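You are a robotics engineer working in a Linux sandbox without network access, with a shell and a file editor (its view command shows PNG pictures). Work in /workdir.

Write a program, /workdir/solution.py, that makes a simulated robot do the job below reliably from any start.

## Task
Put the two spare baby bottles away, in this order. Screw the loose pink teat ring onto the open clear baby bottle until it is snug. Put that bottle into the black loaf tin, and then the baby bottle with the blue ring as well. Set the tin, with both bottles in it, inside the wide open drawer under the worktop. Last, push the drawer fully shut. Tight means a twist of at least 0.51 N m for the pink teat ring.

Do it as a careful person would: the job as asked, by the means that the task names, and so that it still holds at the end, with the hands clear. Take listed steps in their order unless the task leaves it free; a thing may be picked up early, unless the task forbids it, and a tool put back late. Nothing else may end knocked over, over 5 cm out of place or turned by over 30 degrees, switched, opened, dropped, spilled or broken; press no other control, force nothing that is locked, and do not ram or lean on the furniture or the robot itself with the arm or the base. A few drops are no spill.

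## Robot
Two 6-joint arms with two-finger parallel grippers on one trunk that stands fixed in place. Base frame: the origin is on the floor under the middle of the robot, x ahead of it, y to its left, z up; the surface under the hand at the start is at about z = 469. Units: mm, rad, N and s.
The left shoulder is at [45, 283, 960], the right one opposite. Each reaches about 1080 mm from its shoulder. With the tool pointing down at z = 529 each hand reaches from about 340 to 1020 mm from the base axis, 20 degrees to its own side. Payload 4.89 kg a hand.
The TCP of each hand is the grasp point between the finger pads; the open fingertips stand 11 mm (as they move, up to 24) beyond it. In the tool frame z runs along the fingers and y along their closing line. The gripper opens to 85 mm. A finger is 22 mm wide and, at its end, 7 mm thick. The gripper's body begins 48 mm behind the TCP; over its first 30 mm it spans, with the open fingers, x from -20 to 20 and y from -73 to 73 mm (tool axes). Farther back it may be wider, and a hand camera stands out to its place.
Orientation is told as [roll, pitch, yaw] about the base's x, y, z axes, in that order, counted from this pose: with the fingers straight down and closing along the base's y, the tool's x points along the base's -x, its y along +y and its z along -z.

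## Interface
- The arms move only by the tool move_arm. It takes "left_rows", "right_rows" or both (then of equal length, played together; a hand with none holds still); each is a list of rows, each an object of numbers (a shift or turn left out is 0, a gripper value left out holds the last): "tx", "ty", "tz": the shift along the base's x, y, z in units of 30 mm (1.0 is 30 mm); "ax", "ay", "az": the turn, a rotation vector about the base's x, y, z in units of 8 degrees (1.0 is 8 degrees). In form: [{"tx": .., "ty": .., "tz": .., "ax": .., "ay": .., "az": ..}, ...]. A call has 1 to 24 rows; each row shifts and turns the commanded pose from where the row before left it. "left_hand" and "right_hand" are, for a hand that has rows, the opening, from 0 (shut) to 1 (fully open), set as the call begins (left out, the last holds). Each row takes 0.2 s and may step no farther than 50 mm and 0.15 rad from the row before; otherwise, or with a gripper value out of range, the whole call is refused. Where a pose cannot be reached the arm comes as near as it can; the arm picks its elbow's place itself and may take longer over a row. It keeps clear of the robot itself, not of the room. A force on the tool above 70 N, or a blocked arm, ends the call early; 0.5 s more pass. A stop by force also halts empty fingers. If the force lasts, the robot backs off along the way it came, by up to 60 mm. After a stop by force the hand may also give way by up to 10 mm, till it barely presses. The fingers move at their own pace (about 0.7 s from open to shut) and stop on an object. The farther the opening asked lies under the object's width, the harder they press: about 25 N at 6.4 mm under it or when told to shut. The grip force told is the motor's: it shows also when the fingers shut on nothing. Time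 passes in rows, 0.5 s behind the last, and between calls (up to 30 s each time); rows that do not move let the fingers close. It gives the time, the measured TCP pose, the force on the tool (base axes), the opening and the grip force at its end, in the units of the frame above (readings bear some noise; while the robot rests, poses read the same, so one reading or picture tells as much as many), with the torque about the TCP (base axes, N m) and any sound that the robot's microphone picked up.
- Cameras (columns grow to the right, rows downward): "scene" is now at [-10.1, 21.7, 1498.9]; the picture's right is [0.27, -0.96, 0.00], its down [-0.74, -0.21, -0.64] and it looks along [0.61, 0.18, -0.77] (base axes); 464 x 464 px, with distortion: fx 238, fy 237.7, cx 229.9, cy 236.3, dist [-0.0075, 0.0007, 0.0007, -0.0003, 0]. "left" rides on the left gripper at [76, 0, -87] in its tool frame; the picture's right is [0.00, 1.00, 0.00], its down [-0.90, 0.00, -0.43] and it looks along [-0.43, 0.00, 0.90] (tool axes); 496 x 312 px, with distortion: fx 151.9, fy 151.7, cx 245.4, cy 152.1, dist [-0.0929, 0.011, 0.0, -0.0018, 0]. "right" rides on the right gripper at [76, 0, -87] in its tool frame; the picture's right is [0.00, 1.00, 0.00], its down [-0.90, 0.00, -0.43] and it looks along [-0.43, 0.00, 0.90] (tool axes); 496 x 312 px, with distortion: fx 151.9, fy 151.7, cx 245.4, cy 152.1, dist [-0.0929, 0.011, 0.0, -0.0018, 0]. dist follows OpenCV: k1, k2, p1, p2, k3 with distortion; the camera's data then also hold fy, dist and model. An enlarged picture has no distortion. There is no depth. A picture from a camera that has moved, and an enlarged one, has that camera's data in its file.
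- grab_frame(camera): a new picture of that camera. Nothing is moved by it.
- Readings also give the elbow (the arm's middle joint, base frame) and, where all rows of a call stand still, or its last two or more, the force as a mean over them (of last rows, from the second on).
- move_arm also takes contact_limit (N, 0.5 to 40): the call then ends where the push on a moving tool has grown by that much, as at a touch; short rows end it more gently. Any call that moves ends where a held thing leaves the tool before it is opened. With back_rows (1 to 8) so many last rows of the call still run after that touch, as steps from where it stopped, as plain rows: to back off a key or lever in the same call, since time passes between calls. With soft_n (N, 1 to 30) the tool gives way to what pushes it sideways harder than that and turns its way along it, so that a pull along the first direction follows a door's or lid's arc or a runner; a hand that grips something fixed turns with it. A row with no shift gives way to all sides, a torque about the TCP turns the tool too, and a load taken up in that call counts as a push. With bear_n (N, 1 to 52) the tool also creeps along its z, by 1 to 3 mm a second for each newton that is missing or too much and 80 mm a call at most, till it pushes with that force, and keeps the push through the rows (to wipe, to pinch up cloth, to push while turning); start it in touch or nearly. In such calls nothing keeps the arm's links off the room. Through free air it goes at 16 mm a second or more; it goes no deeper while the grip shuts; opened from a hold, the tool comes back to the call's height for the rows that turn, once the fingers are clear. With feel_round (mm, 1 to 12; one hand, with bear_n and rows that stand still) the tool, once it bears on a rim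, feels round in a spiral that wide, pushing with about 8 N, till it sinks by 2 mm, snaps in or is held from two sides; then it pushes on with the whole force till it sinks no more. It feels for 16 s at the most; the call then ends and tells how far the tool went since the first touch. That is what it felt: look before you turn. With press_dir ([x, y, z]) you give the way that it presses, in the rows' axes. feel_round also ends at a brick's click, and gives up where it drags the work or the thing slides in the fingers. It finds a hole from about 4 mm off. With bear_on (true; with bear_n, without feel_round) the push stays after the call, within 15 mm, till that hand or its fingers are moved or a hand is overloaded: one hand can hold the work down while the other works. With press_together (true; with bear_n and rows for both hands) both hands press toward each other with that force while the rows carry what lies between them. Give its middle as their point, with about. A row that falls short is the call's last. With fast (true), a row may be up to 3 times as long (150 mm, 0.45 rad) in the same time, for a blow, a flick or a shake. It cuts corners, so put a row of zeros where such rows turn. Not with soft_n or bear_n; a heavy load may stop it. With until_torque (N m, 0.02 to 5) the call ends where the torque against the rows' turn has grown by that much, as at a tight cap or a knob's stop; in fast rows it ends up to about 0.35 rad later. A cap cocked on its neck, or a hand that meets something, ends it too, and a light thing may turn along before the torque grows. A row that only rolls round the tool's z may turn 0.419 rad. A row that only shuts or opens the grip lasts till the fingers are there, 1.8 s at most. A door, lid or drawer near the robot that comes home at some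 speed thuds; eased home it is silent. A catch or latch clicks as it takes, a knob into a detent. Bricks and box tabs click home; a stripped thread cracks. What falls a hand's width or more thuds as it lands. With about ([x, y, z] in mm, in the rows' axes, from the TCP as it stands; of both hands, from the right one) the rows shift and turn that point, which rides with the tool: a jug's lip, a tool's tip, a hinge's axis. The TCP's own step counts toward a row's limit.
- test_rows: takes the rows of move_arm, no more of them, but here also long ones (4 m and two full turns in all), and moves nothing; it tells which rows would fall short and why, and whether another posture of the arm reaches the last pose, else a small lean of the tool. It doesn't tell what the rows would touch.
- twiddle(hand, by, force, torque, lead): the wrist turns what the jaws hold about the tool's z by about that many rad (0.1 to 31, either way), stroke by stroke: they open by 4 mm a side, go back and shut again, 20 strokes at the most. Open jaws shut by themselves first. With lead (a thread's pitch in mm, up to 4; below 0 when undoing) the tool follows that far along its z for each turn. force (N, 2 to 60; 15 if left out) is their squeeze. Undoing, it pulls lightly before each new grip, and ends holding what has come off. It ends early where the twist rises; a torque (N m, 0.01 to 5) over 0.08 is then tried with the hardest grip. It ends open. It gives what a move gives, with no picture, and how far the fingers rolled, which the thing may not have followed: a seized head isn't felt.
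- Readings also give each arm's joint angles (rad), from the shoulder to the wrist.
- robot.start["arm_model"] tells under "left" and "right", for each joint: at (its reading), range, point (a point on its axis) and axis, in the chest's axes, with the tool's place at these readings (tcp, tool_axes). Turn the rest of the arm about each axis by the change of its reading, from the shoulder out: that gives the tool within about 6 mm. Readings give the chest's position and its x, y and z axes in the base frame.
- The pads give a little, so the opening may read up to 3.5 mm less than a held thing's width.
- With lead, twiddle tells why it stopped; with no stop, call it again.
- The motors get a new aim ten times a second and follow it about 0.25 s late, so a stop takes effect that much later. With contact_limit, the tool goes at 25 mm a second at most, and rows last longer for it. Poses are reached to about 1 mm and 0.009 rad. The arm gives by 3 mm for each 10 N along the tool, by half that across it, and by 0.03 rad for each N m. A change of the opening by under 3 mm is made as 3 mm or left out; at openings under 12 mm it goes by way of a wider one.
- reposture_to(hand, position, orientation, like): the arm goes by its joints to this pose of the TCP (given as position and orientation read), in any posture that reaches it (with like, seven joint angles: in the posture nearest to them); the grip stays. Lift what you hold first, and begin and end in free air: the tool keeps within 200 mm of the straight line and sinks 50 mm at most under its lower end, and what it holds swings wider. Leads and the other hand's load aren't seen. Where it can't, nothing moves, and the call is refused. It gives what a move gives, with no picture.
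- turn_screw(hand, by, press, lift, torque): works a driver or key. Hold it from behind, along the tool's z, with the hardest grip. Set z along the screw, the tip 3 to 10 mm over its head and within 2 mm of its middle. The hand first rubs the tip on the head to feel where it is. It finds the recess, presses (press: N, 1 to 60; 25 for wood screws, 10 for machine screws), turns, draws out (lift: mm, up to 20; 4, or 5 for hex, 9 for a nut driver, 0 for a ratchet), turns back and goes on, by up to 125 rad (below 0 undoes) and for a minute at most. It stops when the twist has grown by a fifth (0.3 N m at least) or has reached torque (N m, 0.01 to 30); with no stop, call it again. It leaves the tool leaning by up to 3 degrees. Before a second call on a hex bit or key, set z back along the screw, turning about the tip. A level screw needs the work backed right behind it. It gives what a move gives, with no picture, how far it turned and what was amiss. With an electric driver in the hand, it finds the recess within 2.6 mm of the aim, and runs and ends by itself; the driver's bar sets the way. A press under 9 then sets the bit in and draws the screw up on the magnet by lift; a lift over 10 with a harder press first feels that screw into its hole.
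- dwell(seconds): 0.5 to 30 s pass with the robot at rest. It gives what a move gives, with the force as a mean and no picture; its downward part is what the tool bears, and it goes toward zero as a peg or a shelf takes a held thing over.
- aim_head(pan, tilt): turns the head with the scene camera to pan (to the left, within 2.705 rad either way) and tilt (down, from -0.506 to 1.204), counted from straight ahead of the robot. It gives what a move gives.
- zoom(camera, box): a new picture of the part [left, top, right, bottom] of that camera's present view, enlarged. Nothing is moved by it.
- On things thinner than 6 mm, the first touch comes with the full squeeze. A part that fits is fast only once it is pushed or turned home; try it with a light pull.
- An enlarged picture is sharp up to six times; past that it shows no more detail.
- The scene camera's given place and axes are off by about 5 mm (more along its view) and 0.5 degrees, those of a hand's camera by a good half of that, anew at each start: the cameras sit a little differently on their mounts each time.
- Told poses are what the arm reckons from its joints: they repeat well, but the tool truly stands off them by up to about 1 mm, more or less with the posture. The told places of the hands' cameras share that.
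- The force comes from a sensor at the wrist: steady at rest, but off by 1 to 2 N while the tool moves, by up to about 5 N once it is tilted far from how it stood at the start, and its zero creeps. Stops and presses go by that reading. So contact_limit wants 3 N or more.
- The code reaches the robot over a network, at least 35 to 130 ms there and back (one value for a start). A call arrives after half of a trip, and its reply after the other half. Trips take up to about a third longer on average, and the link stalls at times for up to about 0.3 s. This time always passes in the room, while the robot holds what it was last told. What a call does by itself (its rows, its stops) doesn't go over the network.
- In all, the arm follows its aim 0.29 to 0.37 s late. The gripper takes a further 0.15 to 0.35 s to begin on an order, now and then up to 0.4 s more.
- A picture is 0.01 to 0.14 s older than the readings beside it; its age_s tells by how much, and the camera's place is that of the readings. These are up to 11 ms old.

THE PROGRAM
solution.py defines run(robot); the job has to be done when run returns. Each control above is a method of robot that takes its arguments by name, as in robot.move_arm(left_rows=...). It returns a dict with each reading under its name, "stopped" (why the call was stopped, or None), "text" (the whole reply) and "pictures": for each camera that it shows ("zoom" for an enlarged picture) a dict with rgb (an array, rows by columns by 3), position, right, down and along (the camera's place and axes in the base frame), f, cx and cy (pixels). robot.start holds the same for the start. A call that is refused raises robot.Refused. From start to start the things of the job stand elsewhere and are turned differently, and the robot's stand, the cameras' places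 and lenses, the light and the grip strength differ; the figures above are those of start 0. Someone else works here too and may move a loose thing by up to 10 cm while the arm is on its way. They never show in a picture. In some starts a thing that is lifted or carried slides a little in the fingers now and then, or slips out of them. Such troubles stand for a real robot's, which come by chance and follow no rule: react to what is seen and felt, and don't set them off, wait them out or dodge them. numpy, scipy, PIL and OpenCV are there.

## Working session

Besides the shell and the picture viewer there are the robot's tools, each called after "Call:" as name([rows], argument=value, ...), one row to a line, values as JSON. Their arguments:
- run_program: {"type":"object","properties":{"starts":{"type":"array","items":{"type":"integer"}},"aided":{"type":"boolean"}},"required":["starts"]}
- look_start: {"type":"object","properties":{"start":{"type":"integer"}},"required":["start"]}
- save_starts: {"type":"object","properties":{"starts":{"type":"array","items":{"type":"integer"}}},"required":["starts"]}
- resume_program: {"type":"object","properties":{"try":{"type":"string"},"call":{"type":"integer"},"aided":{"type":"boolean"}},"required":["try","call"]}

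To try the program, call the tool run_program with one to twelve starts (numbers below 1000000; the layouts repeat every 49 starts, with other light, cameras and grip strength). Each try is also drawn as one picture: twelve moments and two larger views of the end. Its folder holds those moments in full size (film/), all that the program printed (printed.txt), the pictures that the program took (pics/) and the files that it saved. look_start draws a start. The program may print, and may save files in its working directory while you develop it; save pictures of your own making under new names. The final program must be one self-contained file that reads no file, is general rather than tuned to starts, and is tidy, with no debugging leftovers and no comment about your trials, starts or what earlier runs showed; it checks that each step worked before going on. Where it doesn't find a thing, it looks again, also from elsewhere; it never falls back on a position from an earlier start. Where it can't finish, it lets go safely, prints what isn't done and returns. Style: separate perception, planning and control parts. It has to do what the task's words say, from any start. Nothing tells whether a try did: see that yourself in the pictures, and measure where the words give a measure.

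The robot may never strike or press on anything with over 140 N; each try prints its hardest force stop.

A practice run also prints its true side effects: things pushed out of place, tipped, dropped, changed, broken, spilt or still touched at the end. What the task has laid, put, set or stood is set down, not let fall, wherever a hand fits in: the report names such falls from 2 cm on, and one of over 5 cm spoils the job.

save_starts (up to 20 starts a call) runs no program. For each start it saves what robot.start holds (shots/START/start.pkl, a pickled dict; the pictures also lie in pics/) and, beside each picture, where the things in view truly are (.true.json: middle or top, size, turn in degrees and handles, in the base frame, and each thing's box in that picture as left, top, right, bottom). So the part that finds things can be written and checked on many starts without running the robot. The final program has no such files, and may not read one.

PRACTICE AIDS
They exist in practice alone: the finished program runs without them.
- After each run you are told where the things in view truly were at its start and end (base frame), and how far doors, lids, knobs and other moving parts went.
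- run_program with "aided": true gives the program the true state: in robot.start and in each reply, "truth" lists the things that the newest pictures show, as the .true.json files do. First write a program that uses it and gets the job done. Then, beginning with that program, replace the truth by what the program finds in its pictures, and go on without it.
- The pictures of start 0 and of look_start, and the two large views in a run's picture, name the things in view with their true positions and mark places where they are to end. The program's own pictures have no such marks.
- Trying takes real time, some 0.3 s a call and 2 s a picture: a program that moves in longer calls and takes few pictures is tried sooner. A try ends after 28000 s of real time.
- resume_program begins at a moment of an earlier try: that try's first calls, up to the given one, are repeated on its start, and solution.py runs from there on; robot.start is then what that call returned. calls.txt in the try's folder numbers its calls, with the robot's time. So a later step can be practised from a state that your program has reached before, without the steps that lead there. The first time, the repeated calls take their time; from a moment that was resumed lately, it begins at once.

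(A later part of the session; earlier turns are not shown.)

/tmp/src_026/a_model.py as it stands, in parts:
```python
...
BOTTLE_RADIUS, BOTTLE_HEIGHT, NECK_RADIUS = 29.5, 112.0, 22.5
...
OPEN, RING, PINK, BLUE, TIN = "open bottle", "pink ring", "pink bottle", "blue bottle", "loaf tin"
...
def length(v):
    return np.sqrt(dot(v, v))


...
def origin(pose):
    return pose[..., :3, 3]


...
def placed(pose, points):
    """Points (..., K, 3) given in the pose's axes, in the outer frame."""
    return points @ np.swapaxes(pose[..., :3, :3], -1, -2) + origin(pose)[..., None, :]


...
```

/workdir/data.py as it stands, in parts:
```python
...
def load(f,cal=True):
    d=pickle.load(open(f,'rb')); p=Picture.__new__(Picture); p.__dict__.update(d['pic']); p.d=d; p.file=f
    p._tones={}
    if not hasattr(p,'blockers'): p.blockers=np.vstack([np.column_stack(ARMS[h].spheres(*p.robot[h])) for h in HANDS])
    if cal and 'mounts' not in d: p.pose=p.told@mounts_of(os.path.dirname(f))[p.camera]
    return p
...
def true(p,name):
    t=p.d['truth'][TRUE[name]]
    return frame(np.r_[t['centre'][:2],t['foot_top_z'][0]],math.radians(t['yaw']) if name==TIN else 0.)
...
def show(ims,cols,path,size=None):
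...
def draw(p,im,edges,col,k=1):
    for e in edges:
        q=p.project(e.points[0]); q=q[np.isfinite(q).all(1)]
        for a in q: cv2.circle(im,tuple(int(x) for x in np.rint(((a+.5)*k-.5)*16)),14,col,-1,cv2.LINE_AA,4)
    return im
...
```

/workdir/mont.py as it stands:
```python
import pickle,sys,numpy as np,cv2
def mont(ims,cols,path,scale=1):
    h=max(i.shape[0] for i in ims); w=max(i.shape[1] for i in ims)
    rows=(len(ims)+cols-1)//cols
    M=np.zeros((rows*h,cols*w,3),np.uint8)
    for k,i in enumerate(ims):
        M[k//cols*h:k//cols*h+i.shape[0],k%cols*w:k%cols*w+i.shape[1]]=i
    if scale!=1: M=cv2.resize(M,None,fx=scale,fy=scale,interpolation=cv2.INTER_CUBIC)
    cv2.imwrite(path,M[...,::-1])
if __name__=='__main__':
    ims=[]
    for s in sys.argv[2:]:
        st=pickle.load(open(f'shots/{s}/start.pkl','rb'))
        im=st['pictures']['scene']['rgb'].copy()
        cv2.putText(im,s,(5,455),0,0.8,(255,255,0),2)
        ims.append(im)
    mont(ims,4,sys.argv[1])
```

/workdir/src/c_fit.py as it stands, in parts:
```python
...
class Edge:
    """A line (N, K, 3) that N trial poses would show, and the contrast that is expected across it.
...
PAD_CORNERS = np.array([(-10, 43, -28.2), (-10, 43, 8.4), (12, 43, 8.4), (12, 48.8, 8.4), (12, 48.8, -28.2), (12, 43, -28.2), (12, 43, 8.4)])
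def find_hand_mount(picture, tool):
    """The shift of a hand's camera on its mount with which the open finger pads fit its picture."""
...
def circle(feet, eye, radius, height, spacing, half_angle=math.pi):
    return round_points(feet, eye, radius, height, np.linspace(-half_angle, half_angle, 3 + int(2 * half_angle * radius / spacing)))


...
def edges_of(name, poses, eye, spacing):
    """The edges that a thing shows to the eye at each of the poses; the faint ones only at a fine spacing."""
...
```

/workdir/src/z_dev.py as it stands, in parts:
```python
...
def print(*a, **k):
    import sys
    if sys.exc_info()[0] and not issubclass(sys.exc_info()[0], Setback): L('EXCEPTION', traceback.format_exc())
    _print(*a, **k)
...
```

```bash
cd /workdir; cut -c1-330 runs/027_start391/log.txt; echo; cut -c1-260 runs/027_start414/log.txt | head -70
```

```text
   4.0 search 3 pics 9s: loaf tin q0.60 s0.9 P0.34 err 2.1 dz 0 yaw 1.1; blue bottle q0.33 s1.0 P0.18 err 927.5 dz 0 BIG (stale); pink ring q0.47 s2.0 P0.65 err 2.6 dz 0; open bottle q0.53 s1.0 P0.41 err 4.1 dz 0
   4.0 room [536.8 177.8   0. ] 0.05 [540.0, 180.0, 469.0] {'scene': [0.3, -2.5, -1.4], 'left': [-1.1, -1.6, -0.1], 'right': [-0.2, 4.1, -5.2]}
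  34.9 search 3 pics 16s: loaf tin q0.55 s3.0 P1.06 err 3.7 dz 0 yaw 0.7; blue bottle q0.51 s3.0 P1.08 err 5.1 dz 0; pink ring q0.50 s3.0 P1.06 err 3.8 dz 0; open bottle q0.38 s2.6 P0.71 err 4.9 dz 0
  34.9 take right open bottle p25 slack 0.0
  50.9 inspect p13 right open bottle q0.55 s1.00 shift 6.6 err 1.7 dz 0
  55.1 inspect p15 right open bottle q0.58 s1.00 shift 3.9 err 2.6 dz 0
  66.9 took 59.5 mm 30 N
  86.4 pinpoint open bottle q0.29 shift 1.5 [723.7 100.  910. ] err 1.3 dz 0
  86.4 take left pink ring p90 slack 0.0
  94.1 inspect p21 left pink ring q0.69 s1.00 shift 3.4 err 0.6 dz 0
  97.0 inspect p23 left pink ring q0.63 s1.00 shift 0.9 err 0.8 dz 0
 109.1 took 52.1 mm 29 N
 113.5 move_arm left [744.7, 157.4, 1049.8] [-1.1, -0.1, 0.1] 0.0 13.7 ['stopped in row 7 (left hand): the held thing left the tool; the commanded pose is now the measured one']
 113.5 SETBACK stopped in row 7 (left hand): the held thing left the tool; the commanded pose is now the measured one
 113.5 SETBACK the pink ring slipped out of the fingers
 151.2 search 3 pics 1s: pink ring q0.51 s2.4 P0.86 err 3.0 dz 0 (stale)
 151.2 take right open bottle p25 slack 0.0
 160.4 inspect p32 right open bottle q0.49 s1.00 shift 1.9 err 1.3 dz 0
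 164.5 inspect p34 right open bottle q0.49 s1.00 shift 4.6 err 3.3 dz 0
 176.5 took 58.1 mm 29 N
 194.4 pinpoint open bottle q0.32 shift 1.8 [724.5  99.7 910. ] err 1.5 dz 0
 194.4 take left pink ring p90 slack 0.0
 203.9 inspect p40 left pink ring q0.69 s1.00 shift 2.6 err 1.0 dz 0
 206.9 inspect p42 left pink ring q0.63 s1.00 shift 0.7 err 1.6 dz 0
 219.0 took 51.6 mm 30 N
 224.2 ring in hand [ 0.  -1.3  0. ] slid -3.6 err 2.7 dz 0
 231.0 move_arm left [724.8, 100.7, 1045.1] [0.2, 0.8, 0.8] 51.1 28.2 ["stopped in row 9 (left hand): the force on the tool changed by as much as was asked; the commanded pose now lies on the row's line"]
 238.3 move_arm left [722.3, 100.5, 1039.7] [0.6, -0.4, 1.0] 51.1 27.8 ['the left tool went since the first touch: [-2.5, 0.0, -5.2]', 'stopped in row 2 (left hand): it sank and bears again, or is held from two sides; the commanded pose is now the measured one']
 258.7 twiddle left [722.8, 99.5, 1037.5] [0.2, -0.4, -0.4] 66.5 0.0 ['fingers rolled: 0.297', 'strokes: 2', 'stopped: the twist at the wrist rose to the torque asked for']
 280.0 twiddle left [721.5, 97.4, 1039.8] [-0.4, -0.2, -0.2] 66.0 0.0 ['fingers rolled: -2.304', 'strokes: 3']
 280.0 SETBACK the ring did not run tight on the thread
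 300.2 take right pink bottle p25 slack 0.0
 305.7 SETBACK the pink bottle is not to be seen at its place
 305.7 inspect p48 right pink bottle q0.08 s1.00 shift 25.2 err 23.4 dz 0 BIG
 328.0 search 3 pics 4s: loaf tin q0.51 s3.0 P0.93 err 3.1 dz 0 yaw 0.7; blue bottle q0.49 s3.0 P1.03 err 4.3 dz 0; pink bottle q0.19 s1.0 P0.04 err 655.1 dz 0 BIG
 347.1 search 5 pics 6s: loaf tin q0.50 s5.0 P1.51 err 3.2 dz 0 yaw 0.5; blue bottle q0.50 s5.0 P1.74 err 5.3 dz 0; pink bottle q0.19 s2.0 P0.07 err 700.5 dz 0 BIG
 368.6 search 7 pics 9s: loaf tin q0.50 s6.7 P2.04 err 3.9 dz 0 yaw 0.5; blue bottle q0.50 s6.0 P2.09 err 5.1 dz 0; pink bottle q0.19 s4.0 P0.17 err 703.1 dz 0 BIG
 368.6 SETBACK not found: pink bottle
 395.9 search 3 pics 3s: pink ring q0.18 s2.9 P0.07 err 12.3 dz 28 TILT 121 BIG (stale); open bottle q0.39 s2.3 P0.70 err 3.8 dz 0
 413.9 search 5 pics 5s: pink ring q0.31 s0.7 P0.10 err 851.6 dz 28 TILT 121 BIG (stale); open bottle q0.38 s3.3 P0.90 err 3.4 dz 0
 433.9 search 7 pics 6s: pink ring q0.16 s6.0 P0.05 err 11.2 dz 28 TILT 121 BIG; open bottle q0.37 s4.7 P1.20 err 2.9 dz 0
 433.9 SETBACK not found: pink ring
 458.5 search 3 pics 1s: pink bottle q0.22 s1.0 P0.07 err 654.4 dz 0 BIG
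 474.3 search 5 pics 1s: pink bottle q0.19 s2.0 P0.07 err 698.6 dz 0 BIG
 490.4 search 7 pics 1s: pink bottle q0.18 s4.0 P0.10 err 695.8 dz 0 BIG
 490.4 SETBACK not found: pink bottle

   4.4 search 3 pics 13s: loaf tin q0.60 s0.9 P0.34 err 5.8 dz 0 yaw -1.0; blue bottle q0.41 s1.0 P0.26 err 1155.9 dz 0 BIG; pink ring q0.49 s2.8 P0.96 err 4.4 dz 0; open bottle q0.43 s1.4 P0.48 err 5.0 dz 0
   4.4 room [500.2  45.6   0. ] 44.79 [502.0, 49.0, 469.0] {'scene': [-2.7, -1.3, -2.0], 'left': [-3.6, 1.2, -1.5], 'right': [-1.2, 3.8, -4.9]}
  35.0 search 3 pics 6s: loaf tin q0.63 s2.9 P1.25 err 3.6 dz 0 yaw -0.0; blue bottle q0.56 s2.0 P0.82 err 4.6 dz 0; pink ring q0.42 s2.5 P0.66 err 5.0 dz 0; open bottle q0.42 s3.0 P0.95 err 3.4 dz 0
  35.0 take right open bottle p35 slack 0.0
  52.3 inspect p13 right open bottle q0.50 s1.00 shift 4.4 err 1.0 dz 0
  55.8 inspect p15 right open bottle q0.44 s1.00 shift 2.0 err 1.6 dz 0
  67.5 took 58.8 mm 31 N
  77.0 move_arm right [783.8, 80.9, 977.0] [0.0, 0.2, -0.5] 58.8 30.3 ["stopped in row 10 (right hand): the force on the tool changed by as much as was asked; the commanded pose now lies on the row's li"]
  82.1 inspect p19 right open bottle q0.45 s1.00 shift 2.4 err 3.5 dz 0
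  89.4 take right open bottle p25 slack 0.0
  95.3 inspect p22 right open bottle q0.52 s1.00 shift 5.1 err 1.6 dz 0
  99.4 inspect p24 right open bottle q0.44 s1.00 shift 5.5 err 3.9 dz 0
 110.9 took 57.6 mm 31 N
 129.3 pinpoint open bottle q0.20 shift 5.5 [788.9  80.9 910. ] err 3.2 dz 0
 129.3 SETBACK the top of the open bottle is not to be made out
 166.7 search 3 pics 2s: open bottle q0.25 s3.0 P0.49 err 3.7 dz 0
 166.7 take right open bottle p25 slack 0.0
 174.8 inspect p35 right open bottle q0.51 s1.00 shift 5.0 err 1.3 dz 0
 178.8 inspect p37 right open bottle q0.43 s1.00 shift 6.9 err 5.7 dz 0
 190.4 took 57.6 mm 31 N
 210.6 pinpoint open bottle q0.20 shift 5.2 [788.5  80.5 910. ] err 3.9 dz 0
 210.6 SETBACK the top of the open bottle is not to be made out
 247.4 search 3 pics 3s: open bottle q0.27 s3.0 P0.57 err 4.2 dz 0
 247.4 take right open bottle p25 slack 0.0
 255.4 inspect p48 right open bottle q0.53 s1.00 shift 5.8 err 1.8 dz 0
 259.5 inspect p50 right open bottle q0.45 s1.00 shift 7.0 err 5.2 dz 0
 270.9 took 57.2 mm 30 N
 288.2 pinpoint open bottle q0.19 shift 3.7 [783.9  84.1 910. ] err 4.2 dz 0
 288.2 SETBACK the top of the open bottle is not to be made out
 324.7 search 3 pics 6s: loaf tin q0.60 s2.9 P1.17 err 4.1 dz 0 yaw 0.1; blue bottle q0.55 s2.2 P0.89 err 3.4 dz 0; pink ring q0.44 s2.2 P0.63 err 5.9 dz 0 (stale); open bottle q0.27 s3.0 P0.55 err 4.8 dz 0
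 324.7 take right open bottle p25 slack 0.0
 336.5 inspect p60 right open bottle q0.52 s1.00 shift 5.7 err 1.1 dz 0
 340.7 inspect p62 right open bottle q0.43 s1.00 shift 6.0 err 4.9 dz 0
 352.2 took 57.2 mm 31 N
 370.7 pinpoint open bottle q0.19 shift 9.8 [775.   85.8 910. ] err 13.1 dz 0 BIG
 370.7 SETBACK the top of the open bottle is not to be made out
 408.1 search 3 pics 2s: open bottle q0.27 s3.0 P0.54 err 4.5 dz 0
 408.1 take right open bottle p25 slack 0.0
 416.1 inspect p73 right open bottle q0.52 s1.00 shift 5.5 err 1.1 dz 0
 420.2 inspect p75 right open bottle q0.43 s1.00 shift 6.0 err 4.9 dz 0
 431.6 took 57.2 mm 30 N
 450.2 pinpoint open bottle q0.20 shift 2.5 [786.   81.7 910. ] err 3.0 dz 0
 450.2 SETBACK the top of the open bottle is not to be made out
 487.4 search 3 pics 2s: open bottle q0.26 s3.0 P0.53 err 4.2 dz 0
 487.4 take right open bottle p25 slack 0.0
 495.5 inspect p86 right open bottle q0.52 s1.00 shift 5.9 err 1.8 dz 0
 499.6 inspect p88 right open bottle q0.44 s1.00 shift 7.0 err 5.2 dz 0
 511.0 took 57.2 mm 31 N
 528.0 pinpoint open bottle q0.19 shift 5.5 [788.6  81.1 910. ] err 4.2 dz 0
 528.0 SETBACK the top of the open bottle is not to be made out
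 564.1 search 3 pics 6s: loaf tin q0.60 s2.9 P1.17 err 4.1 dz 0 yaw 0.2; blue bottle q0.54 s2.2 P0.86 err 3.4 dz 0; pink ring q0.44 s2.2 P0.63 err 5.9 dz 0; open bottle q0.27 s3.0 P0.54 err 4.0 dz 0
 564.1 take right open bottle p25 slack 0.0
 575.9 inspect p98 right open bottle q0.52 s1.00 shift 5.5 err 2.0 dz 0
 580.0 inspect p100 right open bottle q0.44 s1.00 shift 6.1 err 4.2 dz 0
 591.5 took 57.2 mm 31 N
 609.9 pinpoint open bottle q0.19 shift 3.1 [783.6  85.7 910. ] err 3.4 dz 0
 609.9 SETBACK the top of the open bottle is not to be made out
 646.9 search 3 pics 2s: open bottle q0.26 s3.0 P0.52 err 4.2 dz 0
 646.9 take right open bottle p25 slack 0.0
 655.0 inspect p111 right open bottle q0.52 s1.00 shift 6.0 err 2.0 dz 0
 659.0 inspect p113 right open bottle q0.44 s1.00 shift 5.9 err 3.9 dz 0
 670.3 took 57.2 mm 31 N
 684.2 pinpoint open bottle q0.20 shift 2.5 [784.5  85.3 910. ] err 3.5 dz 0
 684.2 SETBACK the top of the open bottle is not to be made out
 721.2 search 3 pics 2s: open bottle q0.27 s3.0 P0.56 err 4.0 dz 0
 721.2 take right open bottle p25 slack 0.0
 729.3 inspect p124 right open bottle q0.53 s1.00 shift 4.8 err 1.5 dz 0
 733.4 inspect p126 right open bottle q0.43 s1.00 shift 7.0 err 5.6 dz 0
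 744.8 took 57.2 mm 30 N
 761.9 pinpoint open bottle q0.20 shift 3.5 [784.2  85.  910. ] err 4.0 dz 0
```

View /workdir/runs/027_start391/film.png

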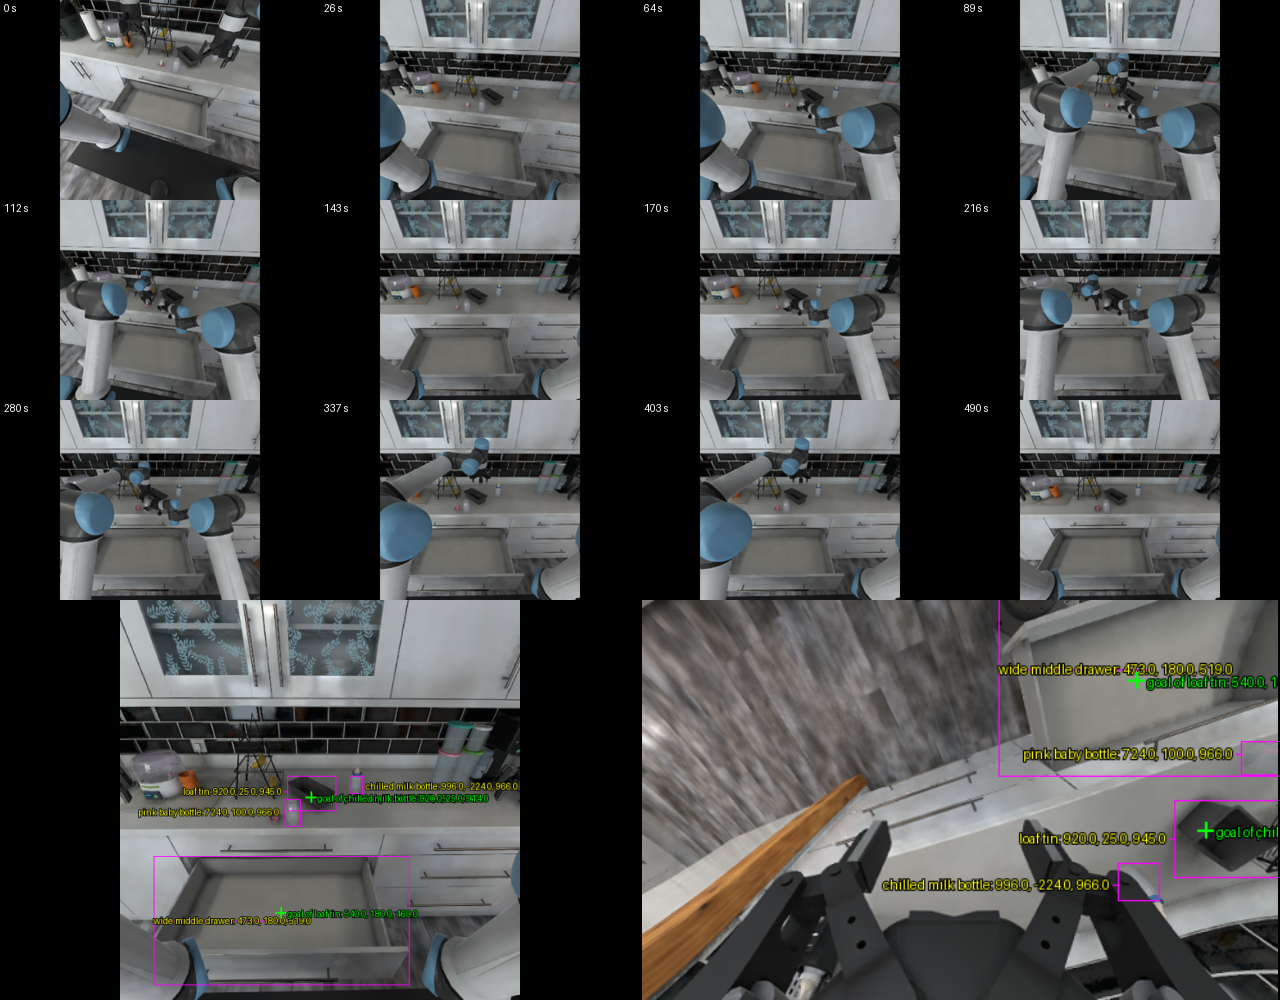

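```bash
cd /workdir; grep -n "RING_\|BOTTLE_HEIGHT\|NECK_RADIUS\|BAND_" src/a_model.py; for f in runs/02[3-7]_*/log.txt; do r=$(basename $(dirname $f)); awk -v r=$r '/pinpoint open/{pp=$5" e"$(NF-2)} /ring in hand/{s=$0; sub(/.*ring in hand/,"",s); sub(/ dz.*/,"",s); sub(/ at .*/,"",s); printf "%s %s |%s |", r, pp, s; on=1; next} on&&/move_arm/{match($0,/[0-9.]+\] \[/); z=substr($0,RSTART,RLENGTH-3); t=""; if (match($0,/first touch: \[[^]]*\]/)) t=substr($0,RSTART+13,RLENGTH-13); printf " z%s %s", z, t} on&&/twiddle/{match($0,/rolled: [-0-9.]+/); print " " substr($0,RSTART,RLENGTH); on=0} on&&/SETBACK/{print " SETBACK"; on=0}' $f; done; grep -E "pinpoint|ring in" runs/027_start414/log.txt | tail -8; ls runs/027_start414 | grep sight | head -4; ls runs/027_start391 | sed -n 45,62p | xargs
```

```text
37:BOTTLE_RADIUS, BOTTLE_HEIGHT, NECK_RADIUS = 29.5, 112.0, 22.5
38:BAND_RADIUS, BAND_HEIGHT, RING_HEIGHT = 26.0, 15.0, 51.0
39:RING_TIGHT_Z = 101.5           # foot of a ring that is screwed home
40:RING_SEATED_Z = 104.0          # foot of a ring that has dropped over the neck
023_start120 q0.36 e258 | [ 1.1 -0.2  0. ] slid -1.9 | z1038.5  rolled: 4.555
023_start134 q0.41 e227 | [-0.6 -0.5  0. ] slid -0.6 | z1044.1  z1036.9 [0.3, 1.0, -7.4] rolled: 4.52
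023_start150 q0.36 e[236 | [-0.5 -0.1 -0. ] slid -3.0 | z1038.2  rolled: 3.892
023_start153 q0.35 e[234 | [-0.4 -0.4  0. ] slid -2.2 | z1044.9  z1037.4 [0.0, -2.3, -7.6] rolled: 3.683
023_start164 q0.35 e[256 | [ 0.8  0.7 -0. ] slid -1.8 | z1037.5  rolled: 4.555
023_start168 q0.33 e[207 | [ 0.3 -2.8  0. ] slid -4.6 | SETBACK
023_start168 q0.35 e[207 | [1.2 0.3 0. ] slid -2.1 | z1045.6  z1037.7 [1.8, 0.0, -7.7] rolled: 4.381
023_start181 q0.33 e[259 | [ 0.3  0.  -0. ] slid -2.9 | z1037.8  rolled: 4.241
023_start184 q0.41 e[195 | [-1.1 -0.5  0. ] slid -2.9 | z1037.1  rolled: 4.451
023_start187 q0.43 e284 | [-0.2  1.3 -0. ] slid -1.9 | z1044.5  z1037.2 [0.6, 2.1, 0.1] rolled: 4.206
023_start192 q0.31 e[195 | [-0.1 -0.5  0. ] slid -2.3 | z1037.2  rolled: 4.381
024_start204 q0.34 e0.9 | [ 0.1 -0.1  0. ] slid -2.2 err 0.9 | z1038.2  rolled: 4.416
024_start205 q0.41 e1.3 | [0.9 0.3 0. ] slid -2.2 err 2.4 | z1037.0  rolled: 4.206
024_start206 q0.38 e1.3 | [1.1 0.6 0. ] slid -2.1 err 1.2 | z1045.1  z1037.6 [1.2, -0.4, -7.3] rolled: 4.433
024_start207 q0.30 e1.0 | [ 0.9  0.2 -0. ] slid -3.8 err 3.3 | z1045.2  z1037.6 [1.3, 0.9, -7.4] rolled: 4.608
024_start209 q0.34 e0.7 | [0.5 0.4 0. ] slid -2.6 err 1.3 | z1037.4  rolled: 4.503
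024_start210 q0.42 e0.6 | [ 0.6  0.  -0. ] slid -1.5 err 0.2 | z1037.1  rolled: 4.503
024_start211 q0.35 e1.0 | [-0.1  0.3 -0. ] slid -2.9 err 1.9 | z1045.4  z1039.4 [0.8, 1.0, -6.2] rolled: 4.259
024_start212 q0.35 e0.9 | [ 0.3  0.2 -0. ] slid -2.0 err 1.0 | z1037.7  rolled: 4.206
024_start215 q0.41 e1.3 | [-0.7 -0.1  0. ] slid -1.3 err 0.1 | z1036.7  rolled: 4.52
024_start216 q0.37 e0.3 | [-0.5 -0.1 -0. ] slid -3.1 err 1.5 | z1037.3  rolled: 3.752
024_start220 q0.42 e0.8 | [-0.5 -0.5  0. ] slid -3.4 err 1.2 | z1037.2  rolled: 3.84
024_start221 q0.39 e0.2 | [ 0.5 -0.1  0. ] slid -1.9 err 1.0 | z1037.1  rolled: 4.538
025_start271 q0.34 e1.3 | [-0.   0.1  0. ] slid -2.6 err 1.2 | z1037.2  rolled: 4.381
025_start272 q0.37 e0.4 | [ 0.9 -0.1  0. ] slid -2.6 err 1.1 | z1037.1  rolled: 4.59
025_start273 q0.43 e0.8 | [ 0.6 -0.8  0. ] slid -1.9 err 0.5 | z1037.7  rolled: 4.206
025_start274 q0.43 e0.8 | [0.5 0.1 0. ] slid -1.7 err 1.5 | z1037.6  rolled: 4.416
025_start275 q0.39 e1.3 | [ 0.3 -0.6 -0. ] slid -3.9 err 1.9 | z1044.7  z1037.0 [-0.4, -4.0, -5.1] rolled: 4.189
025_start276 q0.41 e0.9 | [0.4 0.2 0. ] slid -1.7 err 0.6 | z1037.3  rolled: 4.538
025_start278 q0.35 e1.0 | [ 0.6  0.3 -0. ] slid -1.9 err 2.3 | z1044.3  z1036.1 [0.6, -0.6, -7.7] rolled: 4.643
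025_start283 q0.34 e1.5 | [ 3.2 -2.7 -0. ] slid -7.5 err 4.7 | SETBACK
025_start283 q0.33 e2.2 | [0.3 0.  0. ] slid -1.3 err 1.1 | z1038.0  rolled: 4.538
025_start284 q0.33 e1.2 | [-0.4 -0.3  0. ] slid -1.6 err 1.0 | z1037.0  rolled: 4.677
025_start286 q0.43 e0.3 | [ 0.1 -0.6  0. ] slid -2.1 err 1.0 | z1039.2  rolled: 4.241
025_start287 q0.33 e1.2 | [ 1.  -0.1 -0. ] slid -2.4 err 1.8 | z1045.2  z1037.8 [1.4, -0.5, -7.4] rolled: 4.276
025_start288 q0.38 e0.4 | [ 0.9 -0.8  0. ] slid -2.3 err 1.5 | z1038.2  rolled: 3.805
026_start315 q0.33 e0.6 | [-1.1 -1.2  0. ] slid -2.9 err 2.0 | z1045.0  z1037.3 [-0.3, -1.6, -5.4] rolled: 4.747
026_start316 q0.37 e1.4 | [ 1.1 -0.  -0. ] slid -2.4 err 1.9 | z1045.7  z1038.0 [2.2, 0.8, -7.6] rolled: 4.555
026_start330 q0.35 e1.2 | [ 1.1 -0.5  0. ] slid -2.0 err 2.4 | z1044.4  z1037.5 [3.2, -1.3, -6.4] rolled: 4.485
026_start331 q0.34 e1.0 | [ 0.1 -1.   0. ] slid -3.3 err 1.2 | z1037.7  rolled: 4.468
026_start338 q0.32 e1.1 | [ 0. -0.  0.] slid -2.8 err 1.6 | z1045.0  z1037.3 [3.1, 0.6, -7.6] rolled: 4.398
026_start340 q0.41 e0.4 | [-0.1 -1.  -0. ] slid -2.0 err 0.3 | z1037.5  rolled: 4.381
026_start341 q0.37 e1.3 | [ 1.2 -0.5  0. ] slid -3.1 err 2.0 | z1036.8  rolled: 3.752
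026_start364 q0.36 e1.3 | [ 0.5  0.1 -0. ] slid -1.7 err 1.2 | z1045.2  z1037.4 [2.0, 0.7, -7.4] rolled: 3.752
026_start365 q0.28 e0.5 | [ 0.9 -0.6  0. ] slid -3.6 err 3.4 | z1044.8  z1037.0 [2.5, -0.5, -7.6] rolled: 4.485
026_start379 q0.35 e1.2 | [0.7 0.1 0. ] slid -3.0 err 2.6 | z1044.8  z1037.0 [2.2, -0.3, -7.6] rolled: 4.503
026_start389 q0.38 e0.8 | [ 1.4 -0.2  0. ] slid -3.2 err 1.9 | z1037.7  rolled: 3.752
027_start283 q0.35 e1.6 | [ 0.8 -0.3  0. ] slid -1.9 err 2.9 | z1037.0  rolled: 3.787
027_start342 q0.33 e0.9 | [ 0.3  0.5 -0. ] slid -2.1 err 2.6 | z1044.3  z1036.6 [2.1, 1.0, -7.7] rolled: 4.52
027_start391 q0.32 e1.5 | [ 0.  -1.3  0. ] slid -3.6 err 2.7 | z1045.1  z1039.7 [-2.5, 0.0, -5.2] rolled: 0.297
027_start401 q0.41 e0.8 | [-0.2  0.3  0. ] slid -1.7 err 2.2 | z1037.7  rolled: 4.346
027_start414 q0.21 e2.5 | [-1.2 -2.6 -0. ] slid 3.7 err 3.7 | SETBACK
027_start414 q0.20 e3.2 | [-0.9 -3.1 -0. ] slid 3.7 err 3.4 | SETBACK
027_start421 q0.30 e0.9 | [ 1.1 -0.1  0. ] slid -3.2 err 0.8 | z1044.8  z1036.5 [1.8, -0.3, -6.9] rolled: 4.503
027_start434 q0.38 e0.7 | [1.6 0.1 0. ] slid -2.6 err 1.8 | z1045.4  z1037.5 [2.4, 0.0, -7.6] rolled: 4.241
027_start440 q0.38 e0.7 | [1.3 0.2 0. ] slid -2.4 err 1.3 | z1037.4  rolled: 4.555
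 761.9 pinpoint open bottle q0.20 shift 3.5 [784.2  85.  910. ] err 4.0 dz 0
 839.6 pinpoint open bottle q0.18 shift 12.5 [771.5  86.3 910. ] err 16.6 dz 0 BIG
 918.6 pinpoint open bottle q0.21 shift 2.4 [786.6  82.  910. ] err 2.5 dz 0
 946.5 ring in hand [-1.2 -2.6 -0. ] slid 3.7 err 3.7 dz 0
1097.9 pinpoint open bottle q0.20 shift 5.9 [789.2  81.  910. ] err 3.2 dz 0
1125.7 ring in hand [-0.9 -3.1 -0. ] slid 3.7 err 3.4 dz 1
1222.5 pinpoint open bottle q0.19 shift 4.9 [789.3  81.3 910. ] err 3.9 dz 0
1301.9 pinpoint open bottle q0.20 shift 3.3 [784.7  84.8 910. ] err 3.4 dz 0
p026_sight_openbottle.pkl
p027_sight_openbottle.pkl
p028_sight_openbottle.pkl
p039_sight_openbottle.pkl
p035_glimpse_openbottle.pkl p036_sight_openbottle.pkl p037_sight_openbottle.pkl p038_sight_openbottle.pkl p039_inspect_pinkring.pkl p040_inspect_pinkring.pkl p041_inspect_pinkring.pkl p042_inspect_pinkring.pkl p043_glimpse_pinkring.pkl p044_watch.pkl p045_sight_pinkring.pkl p046_watch.pkl p047_inspect_pinkbottle.pkl p048_inspect_pinkbottle.pkl p049_survey.pkl p050_survey.pkl p051_survey.pkl p052_survey.pkl
```

```bash
cd /workdir; cat > t_s.py <<'E'
from data import *
ims=[]
for run,k in (('027_start414',0),('027_start391',3),('027_start440',0)):
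    for f in sorted(glob.glob(f'runs/{run}/p*_sight_openbottle.pkl'))[k:k+3]:
        p=load(f); im=np.ascontiguousarray(p.rgb.copy()); T=true(p,OPEN)
        e=edges_of(OPEN,T[None],origin(p.pose),8)[:1]+[Edge(circle(origin(T)[None],origin(p.pose),NECK_RADIUS,BOTTLE_HEIGHT,8),0,0,0)]
        ims.append(draw(p,im,e,(0,255,0)))
show(ims,3,'a.png')
E
OMP_NUM_THREADS=1 python3 t_s.py
```

```text
(no output)
```

View /workdir/view/a.png

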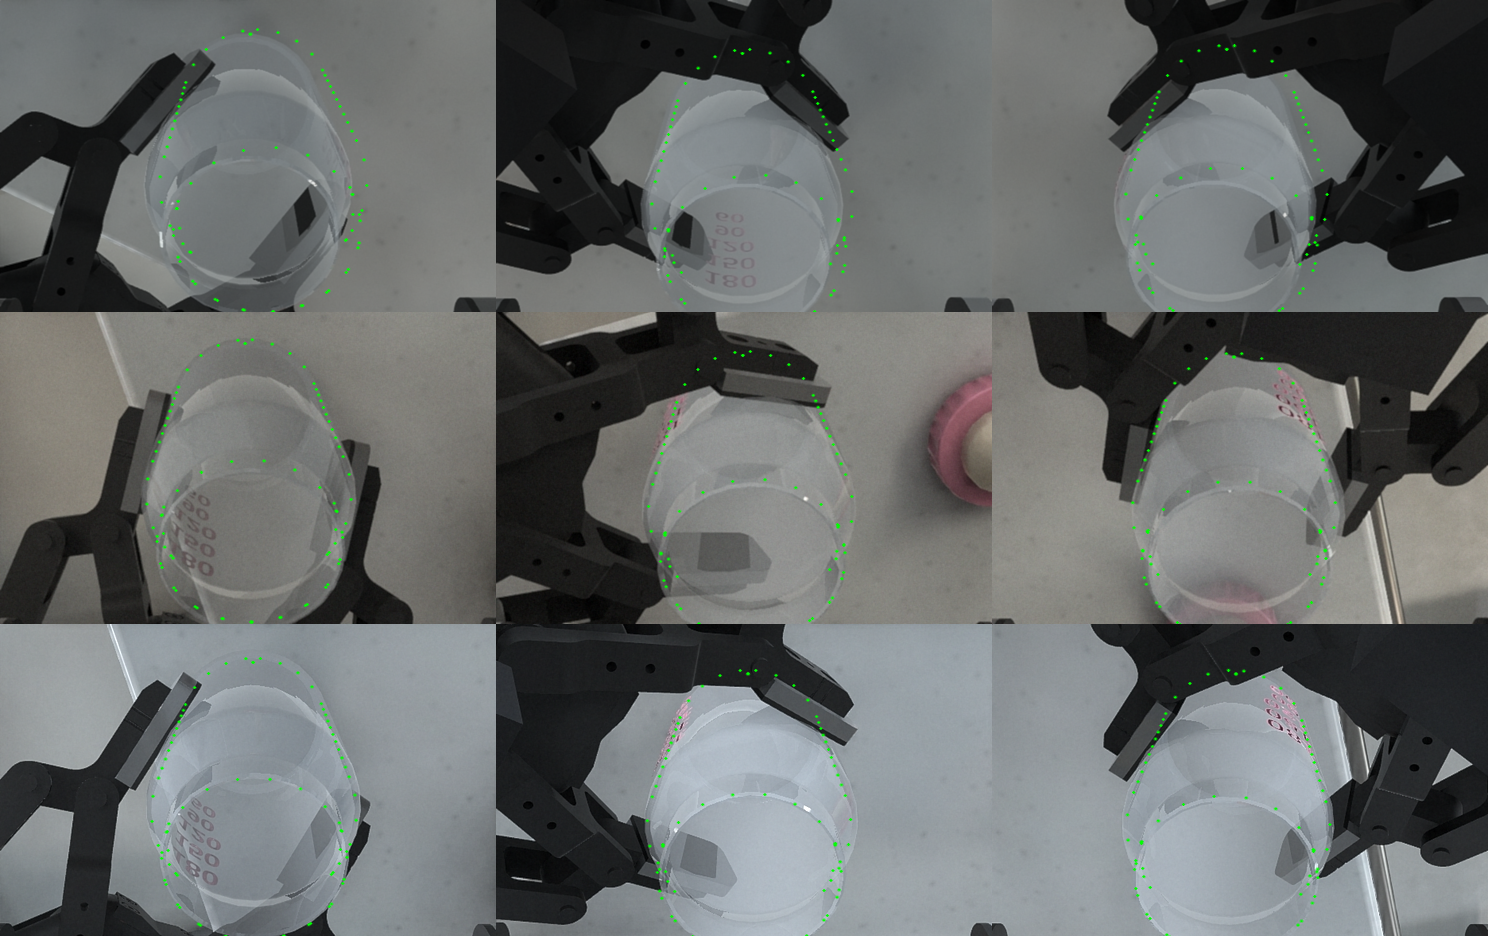

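```bash
cd /workdir; cat > t_pad2.py <<'E'
from data import *
ims=[]
for run,n in (('027_start414',4),('027_start414',5),('027_start391',4),('027_start440',4),('026_start365',4),('024_start207',4)):
    p=load(f'runs/{run}/p{n:03d}_first.pkl'); tool=p.d['tool']; M=find_hand_mount(p,tool); im=cv2.resize(np.uint8(255*(p.rgb/255.)**.55),None,fx=1.5,fy=1.5,interpolation=cv2.INTER_CUBIC)
    line = np.vstack([np.linspace(a, b, 2 + int(length(a - b) / 3), endpoint=False) for a, b in zip(PAD_CORNERS, PAD_CORNERS[1:])])
    E=[Edge(placed(tool,line*[1,s,1])[None],0,0,0) for s in (1,-1)]
    p.pose=p.told; draw(p,im,E,(255,0,0),1.5); p.pose=p.told@M; draw(p,im,E,(0,255,0),1.5); ims.append(im); print(run,p.camera,origin(M).round(1))
show(ims,2,'a.png')
E
OMP_NUM_THREADS=1 python3 t_pad2.py; grep -h " room " runs/02[3-7]_*/log.txt | sed -E "s/.*'left': (\[[^]]*\]), 'right': (\[[^]]*\]).*/\1 \2/" | tr -d '[],' | awk '{printf "%s %s %s|%s %s %s| ", $1,$2,$3,$4,$5,$6}'
```

```text
027_start414 left [-3.6  1.2 -1.5]
027_start414 right [-1.2  3.8 -4.9]
027_start391 left [-1.1 -1.6 -0.1]
027_start440 left [ 1.7  0.2 -0.9]
026_start365 left [ 0.1  1.4 -2.8]
024_start207 left [ 1.7  1.1 -2.9]
0.3 4.4 -3.5|0.5 0.3 -2.8| 0.7 -1.3 -1.9|-0.2 2.4 -6.4| 0.2 -0.6 -2.8|1.2 0.2 -1.4| 0.5 1.5 0.1|3.5 1.6 -0.8| 0.6 -3.5 -6.2|-0.1 -4.2 4.1| -1.4 1.0 -4.6|0.3 -1.9 -1.2| -0.4 0.3 0.5|-2.8 -2.0 -4.2| 1.3 0.9 -3.5|-1.4 3.9 -1.2| 4.5 -0.2 -1.0|-2.4 0.8 1.9| 0.2 2.3 -2.0|-0.1 -0.5 -4.8| 1.1 -3.2 -2.8|-3.4 2.6 2.1| -2.5 1.0 -5.0|1.8 0.3 -4.8| 0.3 0.6 -3.5|2.7 2.4 0.1| 1.7 1.1 -2.9|2.1 -2.2 -1.4| 1.2 1.1 -0.7|-0.8 2.5 0.7| -2.0 -2.4 0.9|-1.0 3.5 -5.4| 0.9 -0.5 -2.0|2.5 1.3 -6.9| -1.4 0.0 -7.7|0.0 -1.0 -2.9| 2.7 -0.5 0.0|1.6 1.1 -3.8| -1.7 -1.1 0.7|-1.3 2.2 -0.4| -0.1 0.8 0.5|2.6 2.2 -0.6| 1.3 -3.3 -1.8|1.5 1.0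 -2.3| -0.0 -1.6 -5.7|1.5 -0.3 -7.9| -1.1 -0.9 1.1|2.9 3.1 -1.2| 1.3 -3.3 1.8|-0.8 -0.5 -5.0| -0.8 0.8 -1.6|0.3 0.5 -5.2| -0.2 2.9 -2.2|3.0 3.6 -1.8| 1.0 -2.4 0.7|1.6 2.8 -6.1| -0.4 0.1 -2.5|1.3 -2.0 -2.1| -1.7 -1.9 -1.7|-0.8 0.2 0.7| -0.1 1.4 -3.3|-0.2 3.5 -5.6| -2.0 0.4 -0.8|4.0 0.3 -6.9| 2.8 -1.1 -6.9|3.4 2.4 -7.9| 0.1 -0.1 -5.3|-3.6 0.3 -4.2| -0.4 4.5 -0.3|-0.5 0.6 -3.1| 0.7 4.3 -0.5|0.7 2.7 -4.1| 0.0 -1.2 -5.2|0.3 1.1 -1.5| 1.3 -2.8 0.9|2.2 1.6 -7.4| -0.2 -1.2 -6.2|2.2 2.7 -1.1| 3.3 0.7 -5.9|4.4 0.6 -1.3| 1.2 1.8 -3.3|-1.3 0.5 3.8| 3.2 -0.3 0.0|-1.9 -2.2 -7.6| -0.7 2.9 0.5|-2.5 1.6 1.6| 0.1 1.4 -2.8|-0.9 5.8 -1.5| -2.8 4.5 -3.4|-1.7 -1.1 -7.9| 0.9 -1.9 -2.6|2.7 2.8 3.8| -1.7 -1.9 -1.7|-0.8 0.2 0.8| 3.2 -0.3 0.0|-1.9 -2.2 -7.6| -1.1 -1.6 -0.1|-0.2 4.1 -5.2| 2.6 4.0 -3.0|2.2 -1.3 -4.3| -3.6 1.2 -1.5|-1.2 3.8 -4.9| -2.1 0.0 6.1|0.4 -0.3 2.0| 0.3 0.9 1.8|-1.6 -0.7 -0.8| 1.7 0.2 -0.9|-1.5 3.4 -0.8| 
```

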